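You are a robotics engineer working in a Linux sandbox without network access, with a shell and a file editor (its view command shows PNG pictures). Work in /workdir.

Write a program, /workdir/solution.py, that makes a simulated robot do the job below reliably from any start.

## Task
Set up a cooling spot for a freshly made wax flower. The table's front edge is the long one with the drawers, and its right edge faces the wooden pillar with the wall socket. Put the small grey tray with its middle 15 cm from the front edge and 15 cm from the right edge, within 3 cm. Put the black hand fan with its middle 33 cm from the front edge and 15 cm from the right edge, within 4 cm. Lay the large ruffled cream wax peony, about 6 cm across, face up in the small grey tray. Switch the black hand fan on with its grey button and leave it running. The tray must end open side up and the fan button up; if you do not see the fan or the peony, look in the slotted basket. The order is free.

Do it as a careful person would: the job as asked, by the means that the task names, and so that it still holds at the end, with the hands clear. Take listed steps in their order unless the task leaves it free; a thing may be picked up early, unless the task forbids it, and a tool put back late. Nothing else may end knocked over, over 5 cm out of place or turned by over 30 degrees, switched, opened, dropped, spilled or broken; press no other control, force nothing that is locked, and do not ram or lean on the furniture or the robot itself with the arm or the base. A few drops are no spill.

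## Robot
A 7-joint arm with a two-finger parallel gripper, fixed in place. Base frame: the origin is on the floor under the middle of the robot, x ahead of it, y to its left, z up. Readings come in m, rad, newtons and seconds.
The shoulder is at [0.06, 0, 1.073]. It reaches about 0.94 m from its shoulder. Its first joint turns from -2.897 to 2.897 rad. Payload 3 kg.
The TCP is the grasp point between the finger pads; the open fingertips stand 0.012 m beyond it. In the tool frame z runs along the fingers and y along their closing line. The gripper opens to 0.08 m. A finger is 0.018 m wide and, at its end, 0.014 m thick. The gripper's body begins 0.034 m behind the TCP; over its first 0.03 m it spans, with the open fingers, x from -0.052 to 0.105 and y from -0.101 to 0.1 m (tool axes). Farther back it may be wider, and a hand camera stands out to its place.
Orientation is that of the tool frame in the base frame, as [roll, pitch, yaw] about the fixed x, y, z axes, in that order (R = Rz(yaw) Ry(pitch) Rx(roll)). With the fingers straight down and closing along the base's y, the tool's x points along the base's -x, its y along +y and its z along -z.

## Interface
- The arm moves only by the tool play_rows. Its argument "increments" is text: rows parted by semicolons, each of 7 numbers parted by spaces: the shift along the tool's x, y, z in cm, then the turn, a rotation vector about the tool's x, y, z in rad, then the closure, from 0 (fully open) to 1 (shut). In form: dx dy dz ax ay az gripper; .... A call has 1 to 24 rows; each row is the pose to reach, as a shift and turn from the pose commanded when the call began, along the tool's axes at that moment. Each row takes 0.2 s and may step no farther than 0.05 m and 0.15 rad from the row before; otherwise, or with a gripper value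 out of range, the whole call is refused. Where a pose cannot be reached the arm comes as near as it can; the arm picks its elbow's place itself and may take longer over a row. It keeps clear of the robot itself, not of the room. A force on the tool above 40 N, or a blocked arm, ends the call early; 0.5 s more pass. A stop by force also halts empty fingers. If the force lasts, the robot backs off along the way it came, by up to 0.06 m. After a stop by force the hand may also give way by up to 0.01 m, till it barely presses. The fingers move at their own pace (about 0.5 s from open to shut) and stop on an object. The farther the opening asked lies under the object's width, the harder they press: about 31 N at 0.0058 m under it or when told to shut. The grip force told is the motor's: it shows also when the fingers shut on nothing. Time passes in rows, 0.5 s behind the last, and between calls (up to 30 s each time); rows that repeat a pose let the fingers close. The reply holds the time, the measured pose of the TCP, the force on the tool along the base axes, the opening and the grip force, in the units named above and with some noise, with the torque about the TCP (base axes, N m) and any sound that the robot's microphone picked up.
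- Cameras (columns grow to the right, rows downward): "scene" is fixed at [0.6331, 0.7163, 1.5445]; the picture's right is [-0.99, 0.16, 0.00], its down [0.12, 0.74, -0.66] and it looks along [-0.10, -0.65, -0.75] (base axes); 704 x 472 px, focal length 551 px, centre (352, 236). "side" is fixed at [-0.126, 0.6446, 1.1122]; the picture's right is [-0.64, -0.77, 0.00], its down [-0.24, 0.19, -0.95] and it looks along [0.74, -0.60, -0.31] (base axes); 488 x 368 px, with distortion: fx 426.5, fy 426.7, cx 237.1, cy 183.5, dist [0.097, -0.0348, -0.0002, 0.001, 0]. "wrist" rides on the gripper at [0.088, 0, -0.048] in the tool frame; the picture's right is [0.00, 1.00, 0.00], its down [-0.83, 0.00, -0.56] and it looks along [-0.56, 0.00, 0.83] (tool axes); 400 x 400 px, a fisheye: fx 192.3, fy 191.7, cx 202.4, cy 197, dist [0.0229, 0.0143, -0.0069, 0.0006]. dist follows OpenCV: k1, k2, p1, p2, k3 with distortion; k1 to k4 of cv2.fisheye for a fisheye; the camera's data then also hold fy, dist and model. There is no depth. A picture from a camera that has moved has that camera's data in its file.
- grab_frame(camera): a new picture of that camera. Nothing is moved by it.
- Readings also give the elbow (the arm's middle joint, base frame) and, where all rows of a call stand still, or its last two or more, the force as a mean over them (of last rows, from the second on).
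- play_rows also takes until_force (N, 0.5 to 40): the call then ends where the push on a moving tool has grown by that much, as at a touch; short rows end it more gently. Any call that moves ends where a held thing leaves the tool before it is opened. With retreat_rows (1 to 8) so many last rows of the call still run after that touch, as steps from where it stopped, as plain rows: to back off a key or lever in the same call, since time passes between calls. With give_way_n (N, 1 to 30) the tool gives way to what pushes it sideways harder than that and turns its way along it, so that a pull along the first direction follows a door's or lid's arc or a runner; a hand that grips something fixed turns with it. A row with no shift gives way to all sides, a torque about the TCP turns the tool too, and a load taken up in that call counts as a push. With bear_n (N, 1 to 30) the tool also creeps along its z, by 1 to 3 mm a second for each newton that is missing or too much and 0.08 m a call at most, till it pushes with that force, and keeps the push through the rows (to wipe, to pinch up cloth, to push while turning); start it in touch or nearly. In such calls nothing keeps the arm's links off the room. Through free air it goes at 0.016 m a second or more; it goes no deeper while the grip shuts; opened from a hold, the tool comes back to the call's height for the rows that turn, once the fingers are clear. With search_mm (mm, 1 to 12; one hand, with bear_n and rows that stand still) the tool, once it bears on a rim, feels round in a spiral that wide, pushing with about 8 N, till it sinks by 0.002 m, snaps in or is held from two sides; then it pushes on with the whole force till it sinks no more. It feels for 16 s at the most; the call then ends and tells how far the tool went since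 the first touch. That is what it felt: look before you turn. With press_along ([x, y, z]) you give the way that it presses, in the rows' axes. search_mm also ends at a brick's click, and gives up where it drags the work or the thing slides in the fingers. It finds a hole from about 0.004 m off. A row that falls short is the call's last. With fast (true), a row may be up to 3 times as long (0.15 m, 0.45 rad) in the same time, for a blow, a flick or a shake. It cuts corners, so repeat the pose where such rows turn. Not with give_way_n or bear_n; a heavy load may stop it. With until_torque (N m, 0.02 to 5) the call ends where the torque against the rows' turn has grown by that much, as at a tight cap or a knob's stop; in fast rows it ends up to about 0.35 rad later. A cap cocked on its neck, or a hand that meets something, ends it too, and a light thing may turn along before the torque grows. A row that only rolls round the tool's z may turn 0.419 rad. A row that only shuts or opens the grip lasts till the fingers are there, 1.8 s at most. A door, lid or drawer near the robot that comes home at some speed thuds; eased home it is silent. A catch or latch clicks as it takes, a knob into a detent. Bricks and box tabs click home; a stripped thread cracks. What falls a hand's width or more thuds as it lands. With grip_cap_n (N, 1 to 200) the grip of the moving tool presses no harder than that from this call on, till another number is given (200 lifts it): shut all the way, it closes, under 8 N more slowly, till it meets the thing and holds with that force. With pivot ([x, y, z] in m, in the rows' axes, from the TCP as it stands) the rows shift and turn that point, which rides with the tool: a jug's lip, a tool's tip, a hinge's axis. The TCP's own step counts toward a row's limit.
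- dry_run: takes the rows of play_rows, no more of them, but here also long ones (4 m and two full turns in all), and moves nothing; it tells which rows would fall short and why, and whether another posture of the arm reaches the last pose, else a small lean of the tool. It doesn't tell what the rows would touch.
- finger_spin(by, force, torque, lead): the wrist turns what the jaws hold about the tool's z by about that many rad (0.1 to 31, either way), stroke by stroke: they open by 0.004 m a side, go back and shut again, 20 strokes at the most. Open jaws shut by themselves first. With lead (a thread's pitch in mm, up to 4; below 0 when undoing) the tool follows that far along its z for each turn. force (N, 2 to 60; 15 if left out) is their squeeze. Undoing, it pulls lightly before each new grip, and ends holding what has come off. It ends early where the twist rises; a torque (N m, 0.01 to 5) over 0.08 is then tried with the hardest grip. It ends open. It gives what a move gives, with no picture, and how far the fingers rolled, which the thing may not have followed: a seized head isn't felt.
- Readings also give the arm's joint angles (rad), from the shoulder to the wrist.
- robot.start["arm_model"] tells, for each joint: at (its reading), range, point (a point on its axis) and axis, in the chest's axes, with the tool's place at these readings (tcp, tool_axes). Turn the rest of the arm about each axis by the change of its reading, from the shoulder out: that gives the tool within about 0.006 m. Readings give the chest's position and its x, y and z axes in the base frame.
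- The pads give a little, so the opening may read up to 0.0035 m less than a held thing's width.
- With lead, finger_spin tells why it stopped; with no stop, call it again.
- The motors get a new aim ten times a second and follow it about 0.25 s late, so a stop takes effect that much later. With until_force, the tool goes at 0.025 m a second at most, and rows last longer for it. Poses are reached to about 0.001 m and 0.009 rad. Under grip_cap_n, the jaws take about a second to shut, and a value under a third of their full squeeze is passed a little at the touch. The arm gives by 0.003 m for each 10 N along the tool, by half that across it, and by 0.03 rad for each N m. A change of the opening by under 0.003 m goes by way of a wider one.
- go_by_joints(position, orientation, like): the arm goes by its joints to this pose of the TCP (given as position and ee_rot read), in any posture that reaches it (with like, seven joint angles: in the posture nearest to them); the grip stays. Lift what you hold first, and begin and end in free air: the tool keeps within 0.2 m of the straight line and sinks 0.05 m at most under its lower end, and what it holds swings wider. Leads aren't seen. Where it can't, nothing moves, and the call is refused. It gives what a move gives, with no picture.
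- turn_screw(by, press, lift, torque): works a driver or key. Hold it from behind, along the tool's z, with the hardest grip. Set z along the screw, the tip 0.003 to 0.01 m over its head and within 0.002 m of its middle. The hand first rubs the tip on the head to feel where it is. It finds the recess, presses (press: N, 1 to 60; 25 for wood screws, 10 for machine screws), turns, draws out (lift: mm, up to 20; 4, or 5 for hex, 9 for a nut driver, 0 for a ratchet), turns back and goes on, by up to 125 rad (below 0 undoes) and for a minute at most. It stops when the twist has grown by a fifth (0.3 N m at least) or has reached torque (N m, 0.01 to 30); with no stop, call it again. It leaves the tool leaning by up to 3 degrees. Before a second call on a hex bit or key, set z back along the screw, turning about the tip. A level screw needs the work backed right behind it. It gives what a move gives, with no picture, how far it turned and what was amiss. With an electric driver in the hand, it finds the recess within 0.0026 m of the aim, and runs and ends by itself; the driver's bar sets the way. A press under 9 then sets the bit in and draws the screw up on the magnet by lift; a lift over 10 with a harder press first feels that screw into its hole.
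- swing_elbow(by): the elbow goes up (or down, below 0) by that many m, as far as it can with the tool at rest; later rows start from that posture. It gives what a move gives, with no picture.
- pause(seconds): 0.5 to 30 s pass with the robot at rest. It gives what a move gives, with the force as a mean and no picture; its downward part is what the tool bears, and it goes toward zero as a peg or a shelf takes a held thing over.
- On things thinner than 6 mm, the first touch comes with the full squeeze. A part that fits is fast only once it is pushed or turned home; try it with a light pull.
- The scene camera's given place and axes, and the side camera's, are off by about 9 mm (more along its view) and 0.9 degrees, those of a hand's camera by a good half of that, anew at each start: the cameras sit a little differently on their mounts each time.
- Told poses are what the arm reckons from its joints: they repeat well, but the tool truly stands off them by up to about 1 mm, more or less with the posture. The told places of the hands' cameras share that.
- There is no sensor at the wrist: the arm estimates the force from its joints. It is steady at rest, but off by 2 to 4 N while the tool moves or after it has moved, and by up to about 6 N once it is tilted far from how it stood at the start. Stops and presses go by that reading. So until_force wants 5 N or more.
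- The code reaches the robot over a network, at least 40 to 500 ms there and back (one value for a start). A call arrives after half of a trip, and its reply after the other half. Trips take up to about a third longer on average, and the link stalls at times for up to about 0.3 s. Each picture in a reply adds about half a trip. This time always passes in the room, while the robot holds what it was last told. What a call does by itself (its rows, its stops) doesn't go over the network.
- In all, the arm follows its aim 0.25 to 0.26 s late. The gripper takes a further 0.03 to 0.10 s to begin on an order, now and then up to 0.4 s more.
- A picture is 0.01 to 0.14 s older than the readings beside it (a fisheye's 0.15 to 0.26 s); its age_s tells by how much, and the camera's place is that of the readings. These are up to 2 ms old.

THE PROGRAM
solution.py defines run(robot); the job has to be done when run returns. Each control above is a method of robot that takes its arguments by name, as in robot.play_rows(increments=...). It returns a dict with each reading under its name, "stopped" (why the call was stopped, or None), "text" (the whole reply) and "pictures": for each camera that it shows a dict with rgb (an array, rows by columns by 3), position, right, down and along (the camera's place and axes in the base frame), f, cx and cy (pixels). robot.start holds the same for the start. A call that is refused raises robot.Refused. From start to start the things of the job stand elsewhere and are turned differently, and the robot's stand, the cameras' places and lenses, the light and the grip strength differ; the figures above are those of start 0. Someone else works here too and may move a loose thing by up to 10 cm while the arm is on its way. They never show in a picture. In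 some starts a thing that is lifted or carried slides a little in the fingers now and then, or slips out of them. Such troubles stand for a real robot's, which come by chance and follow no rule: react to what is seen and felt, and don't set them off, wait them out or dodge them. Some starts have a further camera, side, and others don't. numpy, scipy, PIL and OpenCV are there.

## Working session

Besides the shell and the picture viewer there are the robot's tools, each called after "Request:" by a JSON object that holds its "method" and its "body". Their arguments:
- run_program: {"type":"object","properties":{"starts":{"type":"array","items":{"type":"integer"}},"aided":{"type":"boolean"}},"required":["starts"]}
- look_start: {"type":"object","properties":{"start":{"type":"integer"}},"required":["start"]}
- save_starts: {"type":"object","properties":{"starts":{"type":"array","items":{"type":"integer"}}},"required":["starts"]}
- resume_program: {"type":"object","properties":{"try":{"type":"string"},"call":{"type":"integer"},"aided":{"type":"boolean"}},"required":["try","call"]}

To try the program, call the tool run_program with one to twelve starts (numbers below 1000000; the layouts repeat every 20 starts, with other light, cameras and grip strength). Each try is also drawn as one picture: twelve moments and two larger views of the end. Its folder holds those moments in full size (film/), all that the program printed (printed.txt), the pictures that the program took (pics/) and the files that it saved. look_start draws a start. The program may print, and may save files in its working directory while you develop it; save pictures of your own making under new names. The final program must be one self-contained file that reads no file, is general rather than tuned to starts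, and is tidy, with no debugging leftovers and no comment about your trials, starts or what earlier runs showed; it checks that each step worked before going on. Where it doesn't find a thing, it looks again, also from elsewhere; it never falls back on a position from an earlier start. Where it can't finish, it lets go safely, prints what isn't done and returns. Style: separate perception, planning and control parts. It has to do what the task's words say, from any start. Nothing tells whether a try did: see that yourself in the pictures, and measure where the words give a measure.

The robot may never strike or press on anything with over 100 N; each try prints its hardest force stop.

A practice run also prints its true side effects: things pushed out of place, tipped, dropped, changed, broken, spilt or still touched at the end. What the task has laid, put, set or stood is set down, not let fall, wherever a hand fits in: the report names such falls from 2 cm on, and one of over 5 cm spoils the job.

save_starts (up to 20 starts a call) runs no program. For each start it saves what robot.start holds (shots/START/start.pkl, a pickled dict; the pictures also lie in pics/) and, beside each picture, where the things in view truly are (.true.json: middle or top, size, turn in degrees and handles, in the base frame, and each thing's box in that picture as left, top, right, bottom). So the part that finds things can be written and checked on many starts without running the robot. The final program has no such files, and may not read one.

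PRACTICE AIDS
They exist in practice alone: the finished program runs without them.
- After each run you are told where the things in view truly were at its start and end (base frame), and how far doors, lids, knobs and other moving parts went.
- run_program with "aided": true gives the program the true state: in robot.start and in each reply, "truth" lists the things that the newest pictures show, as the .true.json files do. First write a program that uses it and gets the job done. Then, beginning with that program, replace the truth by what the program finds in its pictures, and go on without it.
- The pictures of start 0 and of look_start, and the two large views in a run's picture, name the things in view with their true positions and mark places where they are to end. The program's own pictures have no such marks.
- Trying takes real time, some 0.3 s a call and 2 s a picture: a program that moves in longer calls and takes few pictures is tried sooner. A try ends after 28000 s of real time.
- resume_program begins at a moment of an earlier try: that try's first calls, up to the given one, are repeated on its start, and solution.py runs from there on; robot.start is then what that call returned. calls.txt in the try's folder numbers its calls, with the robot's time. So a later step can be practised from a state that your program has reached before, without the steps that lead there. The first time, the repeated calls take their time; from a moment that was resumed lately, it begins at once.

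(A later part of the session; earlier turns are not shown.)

```bash
cd /workdir && cat build.sh && cat src/p0_head.py src/p1a_view.py src/p1b_pattern.py src/p1c_find.py
```

```text
#!/bin/sh
# ./build.sh [dev extras...]  -> solution.py
cd /workdir; cat src/p*.py "$@" > solution.py; python3 -m py_compile solution.py
"""Set up a cooling spot: place the tray and the hand fan, lay the peony in the tray, start the fan.

Parts: sizes and geometry, perception, planning, control, and the job that ties them together.
Lengths are in metres and angles in radians, in the base frame unless said otherwise.
"""
import itertools

import cv2
import numpy as np
from scipy import ndimage
from scipy.optimize import least_squares
from scipy.spatial.transform import Rotation

# ======================================================================================
# Sizes and geometry
# ======================================================================================

# The table's frame stands on its front right corner: x runs away from the front edge,
# y away from the right edge.
TABLE_HEIGHT = 0.76
PARTITION_X, PARTITION_THICKNESS, PARTITION_HEIGHT = 0.573, 0.018, 0.24
TRAY_GOAL, FAN_GOAL = (0.15, 0.15, 0.0), (0.33, 0.15, 0.0)
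WORK_AREA, CELL, CLUTTER_HEIGHT = (PARTITION_X, 0.65), 0.003, 0.04
CELLS = np.moveaxis(np.mgrid[:WORK_AREA[0]:CELL, :WORK_AREA[1]:CELL, :1], 0, -1)[:, :, 0]

# A thing's frame stands under its middle, with x along its length.
BASKET_SIZE, BASKET_CORNER, BASKET_WALL = (0.246, 0.134, 0.07), 0.02, 0.004
BASKET_FILL = 0.06
TRAY_SIZE, TRAY_CORNER, TRAY_WALL, TRAY_FLOOR = (0.098, 0.066, 0.0115), 0.008, 0.005, 0.003
PEONY_RADIUS, PEONY_BASE_RADIUS, PEONY_HEIGHT = 0.023, 0.015, 0.028
PEONY_WIDEST_AT, PEONY_MIDDLE_AT = 0.007, 0.0115
HEAD_X, HEAD_RADIUS, HEAD_HEIGHT = 0.0503, 0.0275, 0.047
HANDLE_END, HANDLE_WIDTH, HANDLE_HEIGHT = -0.078, 0.031, 0.021
HUB_RADIUS, GRILLE_RADIUS = 0.0112, 0.0228
HEAD_MIDDLE, HEAD_TOP = np.array([[HEAD_X, 0, HEAD_HEIGHT / 2], [HEAD_X, 0, HEAD_HEIGHT]])
PANEL_MIDDLE, PANEL_SIZE = (-0.0256, 0.0, HANDLE_HEIGHT), (0.0903, 0.0204)
BUTTON = (0.0053, 0.0, 0.022)

FULL_GAP, FINGERTIP, FINGER_THICKNESS, FINGER_WIDTH = 0.08, 0.012, 0.014, 0.018
UP = np.array([0.0, 0.0, 1.0])
FINGERS_DOWN = np.diag([-1.0, 1.0, -1.0])


class Trouble(Exception):
    """A step did not work out, but may be tried again."""


class NoWay(Trouble):
    """No pose or route was found that the arm reaches and that keeps clear of the room."""


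class Lost(Exception):
    """A thing was not found, so the hand cannot safely go on working."""


class Frame:
    """A place and a set of axes."""

    def __init__(self, origin, axes):
        self.origin, self.axes = np.array(origin, float), np.array(axes, float)

    @classmethod
    def level(cls, origin, yaw=0.0):
        return cls(origin, Rotation.from_euler("z", yaw).as_matrix())

    @property
    def yaw(self):
        return np.arctan2(self.axes[1, 0], self.axes[0, 0])

    @property
    def tilt(self):
        return np.arccos(np.clip(self.axes[2, 2], -1, 1))

    def to_base(self, points):
        return np.asarray(points) @ self.axes.T + self.origin

    def to_local(self, points):
        return (np.asarray(points) - self.origin) @ self.axes

    def inverse(self):
        return Frame(-self.origin @ self.axes, self.axes.T)

    def moved(self, step):
        """This frame after a shift and a turn (six numbers) along its own axes."""
        return self @ Frame(step[:3], Rotation.from_rotvec(step[3:]).as_matrix())

    def step_to(self, other):
        turn = Rotation.from_matrix(self.axes.T @ other.axes).as_rotvec()
        return np.r_[self.to_local(other.origin), turn]

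    def __matmul__(self, other):
        return Frame(self.to_base(other.origin), self.axes @ other.axes)


def score(option):
    """The figure by which an option is ranked: its first entry."""
    return option[0]


def wrap(angle):
    return (angle + np.pi) % (2 * np.pi) - np.pi


def angles(first, last, step):
    """A range given in degrees, both ends included."""
    return np.radians(np.arange(first, last + 1, step))


def unit(vectors):
    return vectors / (np.linalg.norm(vectors, axis=-1, keepdims=True) + 1e-12)


def level_distance(a, b):
    return float(np.hypot(a[0] - b[0], a[1] - b[1]))


def tool_frame(pose):
    """The frame of a hand pose [x, y, z, yaw, roll, lean].

    With all angles zero the fingers point down; a positive lean lowers the hand's camera.
    """
    turn = Rotation.from_euler("ZXY", [pose[3], pose[4], -pose[5]])
    return Frame(pose[:3], turn.as_matrix() @ FINGERS_DOWN)


def hand_pose(frame, near_yaw):
    yaw, roll, pitch = Rotation.from_matrix(frame.axes @ FINGERS_DOWN).as_euler("ZXY")
    return np.r_[frame.origin, near_yaw + wrap(yaw - near_yaw), roll, -pitch]


def shifted(pose, shift):
    return pose + np.r_[shift, 0.0, 0.0, 0.0]


def subdivided(start, way, shift, turn):
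    """Poses along the way that lie no more than `shift` and `turn` apart."""
    poses = []
    for a, b in zip([start, *way], way):
        count = int(max(np.linalg.norm((b - a)[:3]) / shift, np.linalg.norm((b - a)[3:]) / turn)) + 1
        poses += list(np.linspace(a, b, count + 1)[1:])
    return poses


def ring_points(middle, radius, count=30):
    turns = np.linspace(0, 2 * np.pi, count, endpoint=False)
    return middle + radius * np.c_[np.cos(turns), np.sin(turns), np.zeros(count)]


def box_points(low, high, spacing=0.006):
    """Points on the faces of a box."""
    axes = [np.linspace(a, b, int(np.ceil((b - a) / spacing)) + 1) for a, b in zip(low, high)]
    grid = np.stack(np.meshgrid(*axes), -1).reshape(-1, 3)
    return grid[(np.isclose(grid, low) | np.isclose(grid, high)).any(1)]


def box_distance(points, low, high):
    beyond = np.maximum(np.asarray(low) - points, points - np.asarray(high))
    return np.linalg.norm(np.maximum(beyond, 0), axis=-1) + np.minimum(beyond.max(-1), 0)


def outline_distance(points, size, corner):
    """Level distance from a rounded rectangle, negative inside."""
    half = np.array(size[:2]) / 2 - corner
    return box_distance(points[..., :2], -half, half) - corner


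def column_distance(beside, above):
    return (np.hypot(np.maximum(beside, 0), np.maximum(above, 0))
            + np.minimum(np.maximum(beside, above), 0))


CAMERA_MOUNT = Frame([0.088, 0, -0.048], [[0, -0.828, -0.561], [1, 0, 0], [0, -0.561, 0.828]])
HAND_BODY = np.vstack([
    box_points((-0.018, -0.096, -0.045), (0.018, 0.096, -0.034)),
    box_points((-0.022, -0.101, -0.075), (0.022, 0.101, -0.045), 0.015),
    box_points((-0.032, -0.104, -0.115), (0.032, 0.104, -0.075), 0.02),
    box_points((-0.052, -0.017, -0.1), (-0.03, 0.017, -0.045), 0.01),
    box_points((-0.055, -0.055, -0.27), (0.055, 0.055, -0.11), 0.03),
    CAMERA_MOUNT.to_base(box_points((-0.013, -0.013, -0.027), (0.013, 0.013, -0.002))),
])
SHAPES = {
    "basket": box_points((-0.5, -0.5, 0), (0.5, 0.5, 1), 1) * BASKET_SIZE,
    "tray": box_points((-0.5, -0.5, 0), (0.5, 0.5, 1), 0.2) * TRAY_SIZE,
    "fan": np.vstack([
        box_points((HANDLE_END, -HANDLE_WIDTH / 2, 0), (HEAD_X, HANDLE_WIDTH / 2, HANDLE_HEIGHT)),
        *[ring_points((HEAD_X, 0, z), HEAD_RADIUS) for z in (0, HEAD_HEIGHT / 2, HEAD_HEIGHT)]]),
    "peony": np.vstack([ring_points(z * UP, radius) for z, radius in (
        (0, PEONY_BASE_RADIUS), (PEONY_WIDEST_AT, PEONY_RADIUS), (0.02, 0.0175), (PEONY_HEIGHT, 0.007))]),
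}
FINGER = np.vstack([
    box_points((-FINGER_WIDTH / 2, 0, -0.005), (FINGER_WIDTH / 2, FINGER_THICKNESS, FINGERTIP), 0.004),
    box_points((-0.01, 0.012, -0.015), (0.01, 0.02, -0.014)),
    box_points((-0.011, 0.012, -0.034), (0.011, 0.026, -0.023)),
])


def finger_points(gap):
    finger = FINGER + [0, gap / 2, 0]
    return np.vstack([finger, finger * [1, -1, 1]])


# ======================================================================================
# Perception
# ======================================================================================

class View:
    """A picture and the camera that took it. `hand` lists the parts that hide the room, as points."""

    def __init__(self, picture, hand=()):
        axes = np.transpose([picture["right"], picture["down"], picture["along"]])
        self.told = self.frame = Frame(picture["position"], Rotation.from_matrix(axes).as_matrix())
        self.focal = np.array([picture["f"], picture.get("fy", picture["f"])])
        self.centre = np.array([picture["cx"], picture["cy"]])
        self.fisheye = picture.get("model") == "fisheye"
        bends = list(picture.get("dist", [0.0] * 5))
        self.bends = [1.0] + (bends if self.fisheye else bends[:2] + bends[4:])
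        self.rgb = np.ascontiguousarray(picture["rgb"], np.uint8)
        self.valid = self._unhidden(hand)
        self.tones = self._tones()

    def _unhidden(self, hand):
        """1 where the picture shows the room: inside the lens's circle and clear of the hand."""
        valid = np.ones(self.rgb.shape[:2], np.uint8)
        if hand:
            rays = self.rays(np.dstack(np.indices(valid.shape)[::-1]))
            across, _, along = np.moveaxis(rays @ CAMERA_MOUNT.axes.T, -1, 0)
            valid[(rays[..., 2] < 0.44) | (along < -0.25 * across)] = 0
        for part in hand:
            cv2.fillConvexPoly(valid, self.outline(part), 0)
        return cv2.erode(valid, np.ones((13, 13), np.uint8))

    def _tones(self):
        """Logarithmic maps, free of the colour cast and zero for plain white; NaN where hidden."""
        logs = np.log(cv2.GaussianBlur(self.rgb.astype(np.float32), (0, 0), 0.7) + 8)
        shown = logs[(self.valid > 0) & (self.rgb.max(2) < 250)]
        light = shown.mean(1)
        logs -= np.median(shown[light >= np.percentile(light, 70)], 0)
        detail = abs(logs - cv2.GaussianBlur(logs, (0, 0), 1.5)).mean(2)
        maps = np.dstack([logs, cv2.dilate(detail, np.ones((3, 3), np.uint8))])
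        maps[self.valid == 0] = np.nan
        red, green, blue, detail = cv2.split(maps)
        cool_white = np.clip(np.minimum(blue, 0) / 2 + np.minimum(3 * (blue - red), 0.1), -0.45, 0.05)
        return {"light": green, "detail": detail,
                "cool white": cool_white * (self.rgb[..., 2] < 248),
                "not navy": np.maximum(red, blue - 0.4),
                "slate": np.clip(-0.2 * green, 0, 0.2) + np.clip(0.22 - abs(blue - red - 0.22), -0.05, 0.12),
                "cream": np.clip(green - blue - 3 * np.maximum(red - green - 0.08, 0), 0, 0.25)}

    def project(self, points):
        seen = self.frame.to_local(points)
        aside = np.hypot(seen[..., 0], seen[..., 1]) + 1e-9
        if self.fisheye:
            spread = np.minimum(np.arctan2(aside, seen[..., 2]), 1.6)
        else:
            spread = np.minimum(aside / np.maximum(seen[..., 2], 1e-6), 1.2)
        spread = spread * np.polynomial.polynomial.polyval(spread ** 2, self.bends)
        return seen[..., :2] * (spread / aside)[..., None] * self.focal + self.centre

    def rays(self, pixels):
        """The directions, in the camera's axes, in which these pixels look."""
        offset = (np.asarray(pixels, float) - self.centre) / self.focal
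        bent = spread = np.linalg.norm(offset, axis=-1, keepdims=True)
        for _ in range(6):
            spread = bent / np.polynomial.polynomial.polyval(spread ** 2, self.bends)
        angle = spread if self.fisheye else np.arctan(spread)
        return np.concatenate([unit(offset) * np.sin(angle), np.cos(angle)], -1)

    def outline(self, points):
        return cv2.convexHull(self.project(points).round().astype(np.int32))

    def tone_at(self, tone, points):
        """The tone that shows at these points of the room, NaN where they are out of sight."""
        pixels = self.project(points).reshape(-1, 2).astype(np.float32)
        block = np.pad(pixels, ((0, -len(pixels) % 1024), (0, 0))).reshape(-1, 1024, 2)
        values = cv2.remap(self.tones[tone], block, None, cv2.INTER_LINEAR, borderValue=np.nan)
        return values.ravel()[:len(pixels)].reshape(np.shape(points)[:-1])


class Calibration:
    """Finds how the hand's camera sits off its told place: the rays to matched features must meet."""

    ENOUGH_VIEWS = 24

    def __init__(self):
        self.error = np.zeros(6)
        self.features, self.pairs = [], []

    def learn(self, views):
        if len(self.features) < self.ENOUGH_VIEWS:
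            for view in views:
                self._match(view)
            for tolerance in (8, 3, 1):
                self.error = least_squares(self._misses, self.error, loss="cauchy",
                                           f_scale=tolerance, x_scale=0.005).x

    def correct(self, views):
        for view in views:
            view.frame = view.told.moved(self.error)

    def _match(self, view):
        grey = cv2.cvtColor(view.rgb, cv2.COLOR_RGB2GRAY)
        sift = cv2.SIFT_create(1200, contrastThreshold=0.015, enable_precise_upscale=True)
        keys, looks = sift.detectAndCompute(grey, view.valid)
        if len(keys) < 3:
            return
        rays = view.rays([key.pt for key in keys])
        for other, other_rays, other_looks in self.features:
            if np.linalg.norm(other.origin - view.told.origin) > 0.02:
                matches = [best for best, second in cv2.BFMatcher().knnMatch(looks, other_looks, 2)
                           if best.distance < 0.75 * second.distance]
                self.pairs.append((view.told, rays[[match.queryIdx for match in matches]],
                                   other, other_rays[[match.trainIdx for match in matches]]))
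        self.features.append((view.told, rays, looks))

    def _misses(self, error):
        offset = Frame.level(np.zeros(3)).moved(error)
        found = [error / np.repeat([0.004, 0.008], 3)]
        for first, rays_a, second, rays_b in self.pairs:
            first, second = first @ offset, second @ offset
            base = unit(second.origin - first.origin)
            plane_a = np.cross(base, rays_a @ first.axes.T)
            plane_b = np.cross(base, rays_b @ second.axes.T)
            weight = np.sqrt((plane_a ** 2 + plane_b ** 2).sum(1))
            found.append(np.cross(plane_a, plane_b) @ base / weight / 0.002)
        return np.concatenate(found)


def straight_edge(start, end, rising, count):
    """Rows of a point on an edge and the direction in which the tone rises across it."""
    return np.c_[np.linspace(start, end, count), np.tile(rising, (count, 1))]


def round_edge(middle, radius, sign, count):
    return np.c_[ring_points(middle, radius, count), ring_points(0, sign, count)]


def box_edge(middle, length, width, sign, spacing, corner=0.0):
    sides = []
    for outward, along, out, half in (((1, 0, 0), (0, 1, 0), length / 2, width / 2 - corner),
                                      ((0, 1, 0), (1, 0, 0), width / 2, length / 2 - corner)):
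        for side in np.outer((1, -1), outward):
            ends = middle + out * side + np.outer((-half, half), along)
            sides.append(straight_edge(*ends, sign * side, int(2 * half / spacing) + 2))
    return np.vstack(sides)


def prism_ridges(corners, along, spacing=0.01):
< truncated lines 352-393 >
...obes(1.3 * step)
        border = int(np.linalg.norm(probes[..., :2], axis=-1).max() / step) + 2
        rows, columns = (np.array(size) / step).astype(int)
        grid = np.moveaxis(np.mgrid[-border:rows + border, -border:columns + border, :1], 0, -1)[:, :, 0]
        heights, layer_of = np.unique(probes[..., 2].round(3), return_inverse=True)
        totals = np.zeros((len(yaws), rows, columns), np.float32)
        for view in views:
            layers = [view.tone_at(self.tone, plane.to_base(grid * step + z * UP)) for z in heights]
            windows = np.lib.stride_tricks.sliding_window_view(np.array(layers), (rows, columns), (1, 2))
            for total, yaw in zip(totals, yaws):
                cells = (Frame.level(np.zeros(3), yaw).to_base(probes) / step + border).round().astype(int)
                for high, low in zip(*np.dstack([layer_of, cells[..., :2]])):
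                    total += cv2.patchNaNs(self._agreement(windows[tuple(high)], windows[tuple(low)]), 0)
        peaks = np.argwhere(totals == ndimage.maximum_filter(totals, 7))
        peaks = peaks[np.argsort(-totals[tuple(peaks.T)])[:count]]
        return [plane @ Frame.level([row * step, column * step, 0], yaws[turn])
                for turn, row, column in peaks]

    def refine(self, views, frame, spread, widths):
        """The frame nearby that agrees best, sought within `spread` for each of its six freedoms."""
        random, free = np.random.default_rng(0), np.flatnonzero(spread)
        scatter = np.diag(np.square(spread)[free])
        for width in np.r_[np.geomspace(*widths, 8), [widths[1]] * 6]:
            steps = np.zeros((25 * len(free), 6))
            steps[:, free] = random.multivariate_normal(np.zeros(len(free)), scatter, len(steps))
            scores = np.nansum(self.agreements(views, [frame.moved(step) for step in steps], width), 1)
            best = steps[np.argsort(-scores)[:len(steps) // 6]]
            scatter = 0.35 * scatter + 0.65 * best[:, free].T @ best[:, free] / len(best)
            frame = frame.moved(best.mean(0))
        return frame


class Outline(Pattern):
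    """A thing's outline, whichever way it lies: its ridges between a face that shows and a hidden one."""

    def __init__(self, tone, contrast, *ridges):
        self.tone, self.contrast = tone, contrast
        self.ridges, *self.faces = np.hsplit(np.vstack(ridges), 3)
        self.directions = unit(np.cross(*self.faces))

    def _probes_from(self, eye, width):
        rays = unit(self.ridges - eye)
        first, second, end_on = (rays * [*self.faces, self.directions]).sum(-1, keepdims=True)
        outward = unit(self.faces[0] * abs(second) + self.faces[1] * abs(first))
        outward *= width * (first * second < 0) * np.sqrt(1 - end_on ** 2)
        return self.ridges - outward, self.ridges + outward

    def agreements(self, views, frames, width):
        found = []
        for view in views:
            points = [frame.to_base(self._probes_from(frame.to_local(view.frame.origin), width))
                      for frame in frames]
            found.append(self._agreement(*view.tone_at(self.tone, np.stack(points, 1))))
        return np.hstack(found)


class Spheroid(Outline):
    """The outline of a flattened ball round the origin. A search goes by its widest ring."""

    def __init__(self, tone, contrast, radius, half_height):
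        Pattern.__init__(self, tone, contrast, round_edge(0, radius, -1, 32))
        self.radii = np.array([radius, radius, half_height])

    def _probes_from(self, eye, width):
        along = unit(eye / self.radii)
        across = unit(np.cross(along, UP))
        rim = self.rising @ [across, np.cross(along, across), along]
        outward = width * unit(rim / self.radii)
        return rim * self.radii - outward, rim * self.radii + outward


TABLE_EDGES = Pattern("cool white", 0.3, straight_edge((0, 0.02, 0), (0, 0.9, 0), (1, 0, 0), 30),
                      straight_edge((0.02, 0, 0), (0.42, 0, 0), (0, 1, 0), 30))
PAST_THE_CORNER = [Pattern("cool white", 0.3, straight_edge((0, -0.2, 0), (0, -0.03, 0), (1, 0, 0), 12)),
                   Pattern("cool white", 0.3, straight_edge((-0.2, 0, 0), (-0.03, 0, 0), (0, 1, 0), 12))]


def table_quality(views, frames):
    """High where both edges show, end at the corner and have a white top between them."""
    edges, whites, overruns = [], [], []
    for view, frame in zip(views, frames):
        edges.append(np.min([TABLE_EDGES.agreements([view], [frame], width)[0] for width in (0.005, 0.03)], 0))
        top = view.tone_at("cool white", frame.to_base(box_points((0.02, 0.02, 0), (0.4, 0.4, 0), 0.02)))
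        whites.append(np.clip(2 + top / 0.15, 0, 1))
        overruns.append([edge.match([view], frame, 0.008) for edge in PAST_THE_CORNER])
    weaker = min(np.nansum(edge) / max(np.isfinite(edge).sum(), 10) for edge in np.hsplit(np.array(edges), 2))
    return (weaker - max(0.0, *np.mean(overruns, 0))) * np.nan_to_num(np.fmin.reduce(whites)).mean()


def find_table(views):
    """The table's frame to a few centimetres, or None. The cameras' places may be a little off."""
    floor_plan, found = Frame.level([-0.6, -1.0, TABLE_HEIGHT]), []
    for guess in TABLE_EDGES.search(views, floor_plan, (1.7, 2.0), 0.015, np.radians(range(0, 360, 2)), 12):
        frames = [TABLE_EDGES.refine([view], guess, (0.015, 0.015, 0, 0, 0, 0.03), (0.015, 0.005))
                  for view in views]
        middle = guess.moved(np.median([guess.step_to(frame) for frame in frames], 0))
        found.append((table_quality(views, frames), middle))
    quality, table = max(found, key=score)
    return table if quality > 0.15 else None


def refine_table(views, table):
    return TABLE_EDGES.refine(views, table, (0.012, 0.012, 0, 0, 0, 0.02), (0.015, 0.002))


class Finder:
    """Finds one thing on the table by its pattern.

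    The search goes by `step` through the given yaws and heights; the fit then frees what has a
    `spread`, ends with probes of the given `width` and has to reach the `least` match.
    """

    def __init__(self, pattern, step, yaws, heights, spread, width, least):
        self.pattern, self.step, self.yaws, self.heights = pattern, step, np.radians(yaws), heights
        self.spread, self.width, self.least = np.array(spread), width, least

    def _fit(self, views, frame, spread):
        frame = self.pattern.refine(views, frame, spread, (1.3 * self.step, self.width))
        return self.pattern.match(views, frame, 1.5 * self.width), frame

    def best(self, views, table):
        """The match and the frame of what looks most like the thing. A far sighting counts for less."""
        guesses = []
        for view, height in itertools.product(views, self.heights):
            plane = table @ Frame.level(height * UP)
            guesses += [(self.pattern.match([view], frame, 1.3 * self.step), view, frame)
                        for frame in self.pattern.search([view], plane, WORK_AREA, self.step, self.yaws, 2)]
        guesses.sort(key=score, reverse=True)
        fits = [self._fit(views, self._fit([view], frame, self.spread)[1], self.spread)
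                for _, view, frame in guesses[:6]]
        eye = np.mean([view.frame.origin for view in views], 0)
        return max(((match / max(1, level_distance(frame.origin, eye) / 0.2), frame) for match, frame in fits),
                   key=score)

    def find(self, views, table, expected):
        """The quality (over 1 if good enough) and frame of the best fit, tried first where expected."""
        match, frame = self._fit(views, expected, self.spread)
        if match < 1.25 * self.least:
            match, frame = max((match, frame), self.best(views, table), key=score)
        return match / self.least, frame

    def confirms(self, view, frame):
        """Whether the thing still shows at this place."""
        match, now = self._fit([view], frame, self.spread * [1, 1, 0, 0, 0, 1])
        return match > 0.7 * self.least and level_distance(now.origin, frame.origin) < 0.006


class PeonyFinder(Finder):
    """The peony's outline gives its middle and its axis. Its back is told by being a smooth disc."""

    BACK = Pattern("light", 0.15, round_edge(0, PEONY_BASE_RADIUS, -1, 40))
    FACE_UP, BACK_UP = Frame.level(-PEONY_MIDDLE_AT * UP), Frame(0.009 * UP, FINGERS_DOWN)

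    @staticmethod
    def _level_middle(frame):
        return Frame.level(frame.to_base(PEONY_MIDDLE_AT * UP))

    def _tilted_fit(self, views, level, turn):
        """The match and the middle's frame, with z pointing out of whichever side is uppermost."""
        match, middle = self._fit(views, level.moved(np.r_[0, 0, 0, turn]), (0.002, 0.002, 0.004, 0.3, 0.3, 0))
        return match, middle if middle.tilt < np.pi / 2 else middle @ Frame(np.zeros(3), FINGERS_DOWN)

    @staticmethod
    def _roughness(views, back):
        disc = back.to_base(np.vstack([ring_points(0, radius) for radius in (0.003, 0.006, 0.009)]))
        return np.median([np.std(view.tone_at("light", disc)) for view in views])

    def find(self, views, table, expected):
        _, level = super().find(views, table, self._level_middle(expected))
        fits = [self._tilted_fit(views, level, turn) for turn in ring_points(0, 0.7, 4)]
        match, middle = max(fits, key=score)
        backs = [fit @ Frame.level(shift) @ self.BACK_UP for _, fit in fits for shift in ring_points(0, 0.003, 6)]
        roughness, back = min(((self._roughness(views, back), back) for back in backs), key=score)
        if roughness > 0.035:
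            frame = (middle if middle.tilt > 0.45 else level) @ self.FACE_UP
        elif back.tilt > 2.6:
            frame = self.BACK.refine(views, back, (0.003, 0.003, 0.003, 0.2, 0.2, 0), (0.003, 0.0008))
        else:
            frame = back
        return match / self.least, frame

    def confirms(self, view, frame):
        return super().confirms(view, self._level_middle(frame))


class FanFinder(Finder):
    """Goes by the fan's front where that shows, and otherwise by its outline."""

    HEAD = Finder(
        Pattern("slate", 0.1, round_edge(0, 0.032, -1, 24)), step=0.005, yaws=[0],
        heights=[0.025, 0.05, 0.075, 0.1], spread=(0.003, 0.003, 0.008, 0, 0, 0), width=0.007, least=0)
    OUTLINE = Outline(
        "slate", 0.1, prism_ridges(ring_points((HEAD_X, 0, 0.001), 0.0267, 16), (0, 0, 0.044)),
        prism_ridges([(-0.077, 0.0145, 0.0015), (-0.077, 0.0145, 0.019),
                      (-0.077, -0.0145, 0.019), (-0.077, -0.0145, 0.0015)], (0.1, 0, 0)))
    LEAST_OUTLINE = 0.115

    def _outline_fits(self, views, table):
        """Find the head, then try the fan turned every way about it."""
        head, fits = self.HEAD.best(views, table)[1].origin, []
        for roll in angles(0, 330, 30):
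            turns = list(itertools.product([roll], angles(-60, 60, 12), angles(0, 354, 6)))
            frames = [Frame(head - axes @ HEAD_MIDDLE, axes)
                      for axes in Rotation.from_euler("xyz", turns).as_matrix()]
            guess = frames[np.nansum(self.OUTLINE.agreements(views, frames, 0.005), 1).argmax()]
            frame = self.OUTLINE.refine(views, guess, (0.005, 0.005, 0.005, 0.15, 0.1, 0.1), (0.006, 0.002))
            fits.append((self.OUTLINE.match(views, frame, 0.003) / self.LEAST_OUTLINE, frame))
        return fits

    def find(self, views, table, expected):
        front = super().find(views, table, expected)
        if score(front) > 1.2:
            return front
        outlines = self._outline_fits(views, table)
        refits = [self._fit(views, frame, self.spread) for _, frame in outlines if frame.tilt < 1]
        front = max([front] + [(match / self.least, frame) for match, frame in refits], key=score)
        outline = max(outlines, key=score)
        return front if score(front) > min(1, score(outline)) else outline

    def confirms(self, view, frame):
        if frame.tilt > 0.5:
            return self.OUTLINE.match([view], frame, 0.005) > 0.4 * self.LEAST_OUTLINE
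        return super().confirms(view, frame)


FINDERS = {
    "basket": Finder(
        Pattern("light", 0.3, box_edge(0.071 * UP, 0.239, 0.127, 1, 0.012, BASKET_CORNER)),
        step=0.003, yaws=range(0, 180, 3), heights=[0], spread=(0.003, 0.003, 0, 0, 0, 0.03),
        width=0.001, least=0.45),
    "tray": Finder(
        Pattern("light", 0.15, box_edge(TRAY_SIZE[2] * UP, 0.091, 0.06, 1, 0.008, 0.005),
                box_edge(TRAY_FLOOR * UP, 0.08, 0.049, -1, 0.016, 0.005)),
        step=0.003, yaws=range(0, 180, 6), heights=[0], spread=(0.003, 0.003, 0, 0, 0, 0.05),
        width=0.001, least=0.42),
    "fan": FanFinder(
        Pattern("not navy", 0.5, box_edge(PANEL_MIDDLE, *PANEL_SIZE, -1, 0.005, 0.002),
                round_edge(HEAD_TOP, HUB_RADIUS, -1, 17), round_edge(HEAD_TOP, GRILLE_RADIUS, 1, 31)),
        step=0.0028, yaws=range(0, 360, 5), heights=[0, 0.025, 0.05, 0.07],
        spread=(0.003, 0.003, 0.008, 0.15, 0.12, 0.05), width=0.001, least=0.4),
    "peony": PeonyFinder(
        Spheroid("cream", 0.3, 0.0215, 0.0145),
        step=0.005, yaws=[0], heights=[0.015, 0.04, 0.065, 0.085], spread=(0.003, 0.003, 0.008, 0, 0, 0),
        width=0.004, least=0.27),
}


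def find_clutter(views, table, things):
    """For each of the table's cells 1 where some other thing's edge shows, 0 if not, NaN if unseen."""
    cells = table.to_base(CELLS)
    detail = np.min([view.tone_at("detail", cells) for view in views], 0)
    marked = detail > 0.025
    for name, frame in things.items():
        shadows = np.ones_like(marked)
        for view in views:
            mask = cv2.fillConvexPoly(np.zeros_like(view.valid), view.outline(frame.to_base(SHAPES[name])), 1)
            shadows &= cv2.remap(mask, view.project(cells).astype(np.float32), None, cv2.INTER_NEAREST) > 0
        marked &= ~ndimage.binary_dilation(shadows, iterations=3)
    patches, _ = ndimage.label(marked, np.ones((3, 3)))
    marked &= np.bincount(patches.ravel())[patches] > 25
    return np.where(np.isnan(detail), np.nan, marked)


def rotor_flicker(views, fan):
    """How much more the fan's grille changes between still pictures than its hub, per the hub's shade."""
    def shade_and_change(inner, outer):
        points = fan.to_base(np.vstack([ring_points(HEAD_TOP, radius, 200)
                                        for radius in np.linspace(inner, outer, 12)]))
        shades = np.exp([view.tone_at("light", points) for view in views])
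        shaken = [np.exp(views[0].tone_at("light", points + shake)) for shake in ring_points(0, 0.0004, 4)]
        harmless = np.c_[np.ones(len(points)), shades.mean(0), shaken[0] - shaken[2], shaken[1] - shaken[3]]
        left = shades.T - harmless @ np.linalg.lstsq(harmless, shades.T, rcond=None)[0]
        return shades.mean(), np.percentile(left.std(1), 90)

    shade, noise = shade_and_change(0.003, HUB_RADIUS - 0.002)
    return (shade_and_change(HUB_RADIUS + 0.002, GRILLE_RADIUS - 0.001)[1] - noise) / shade
```

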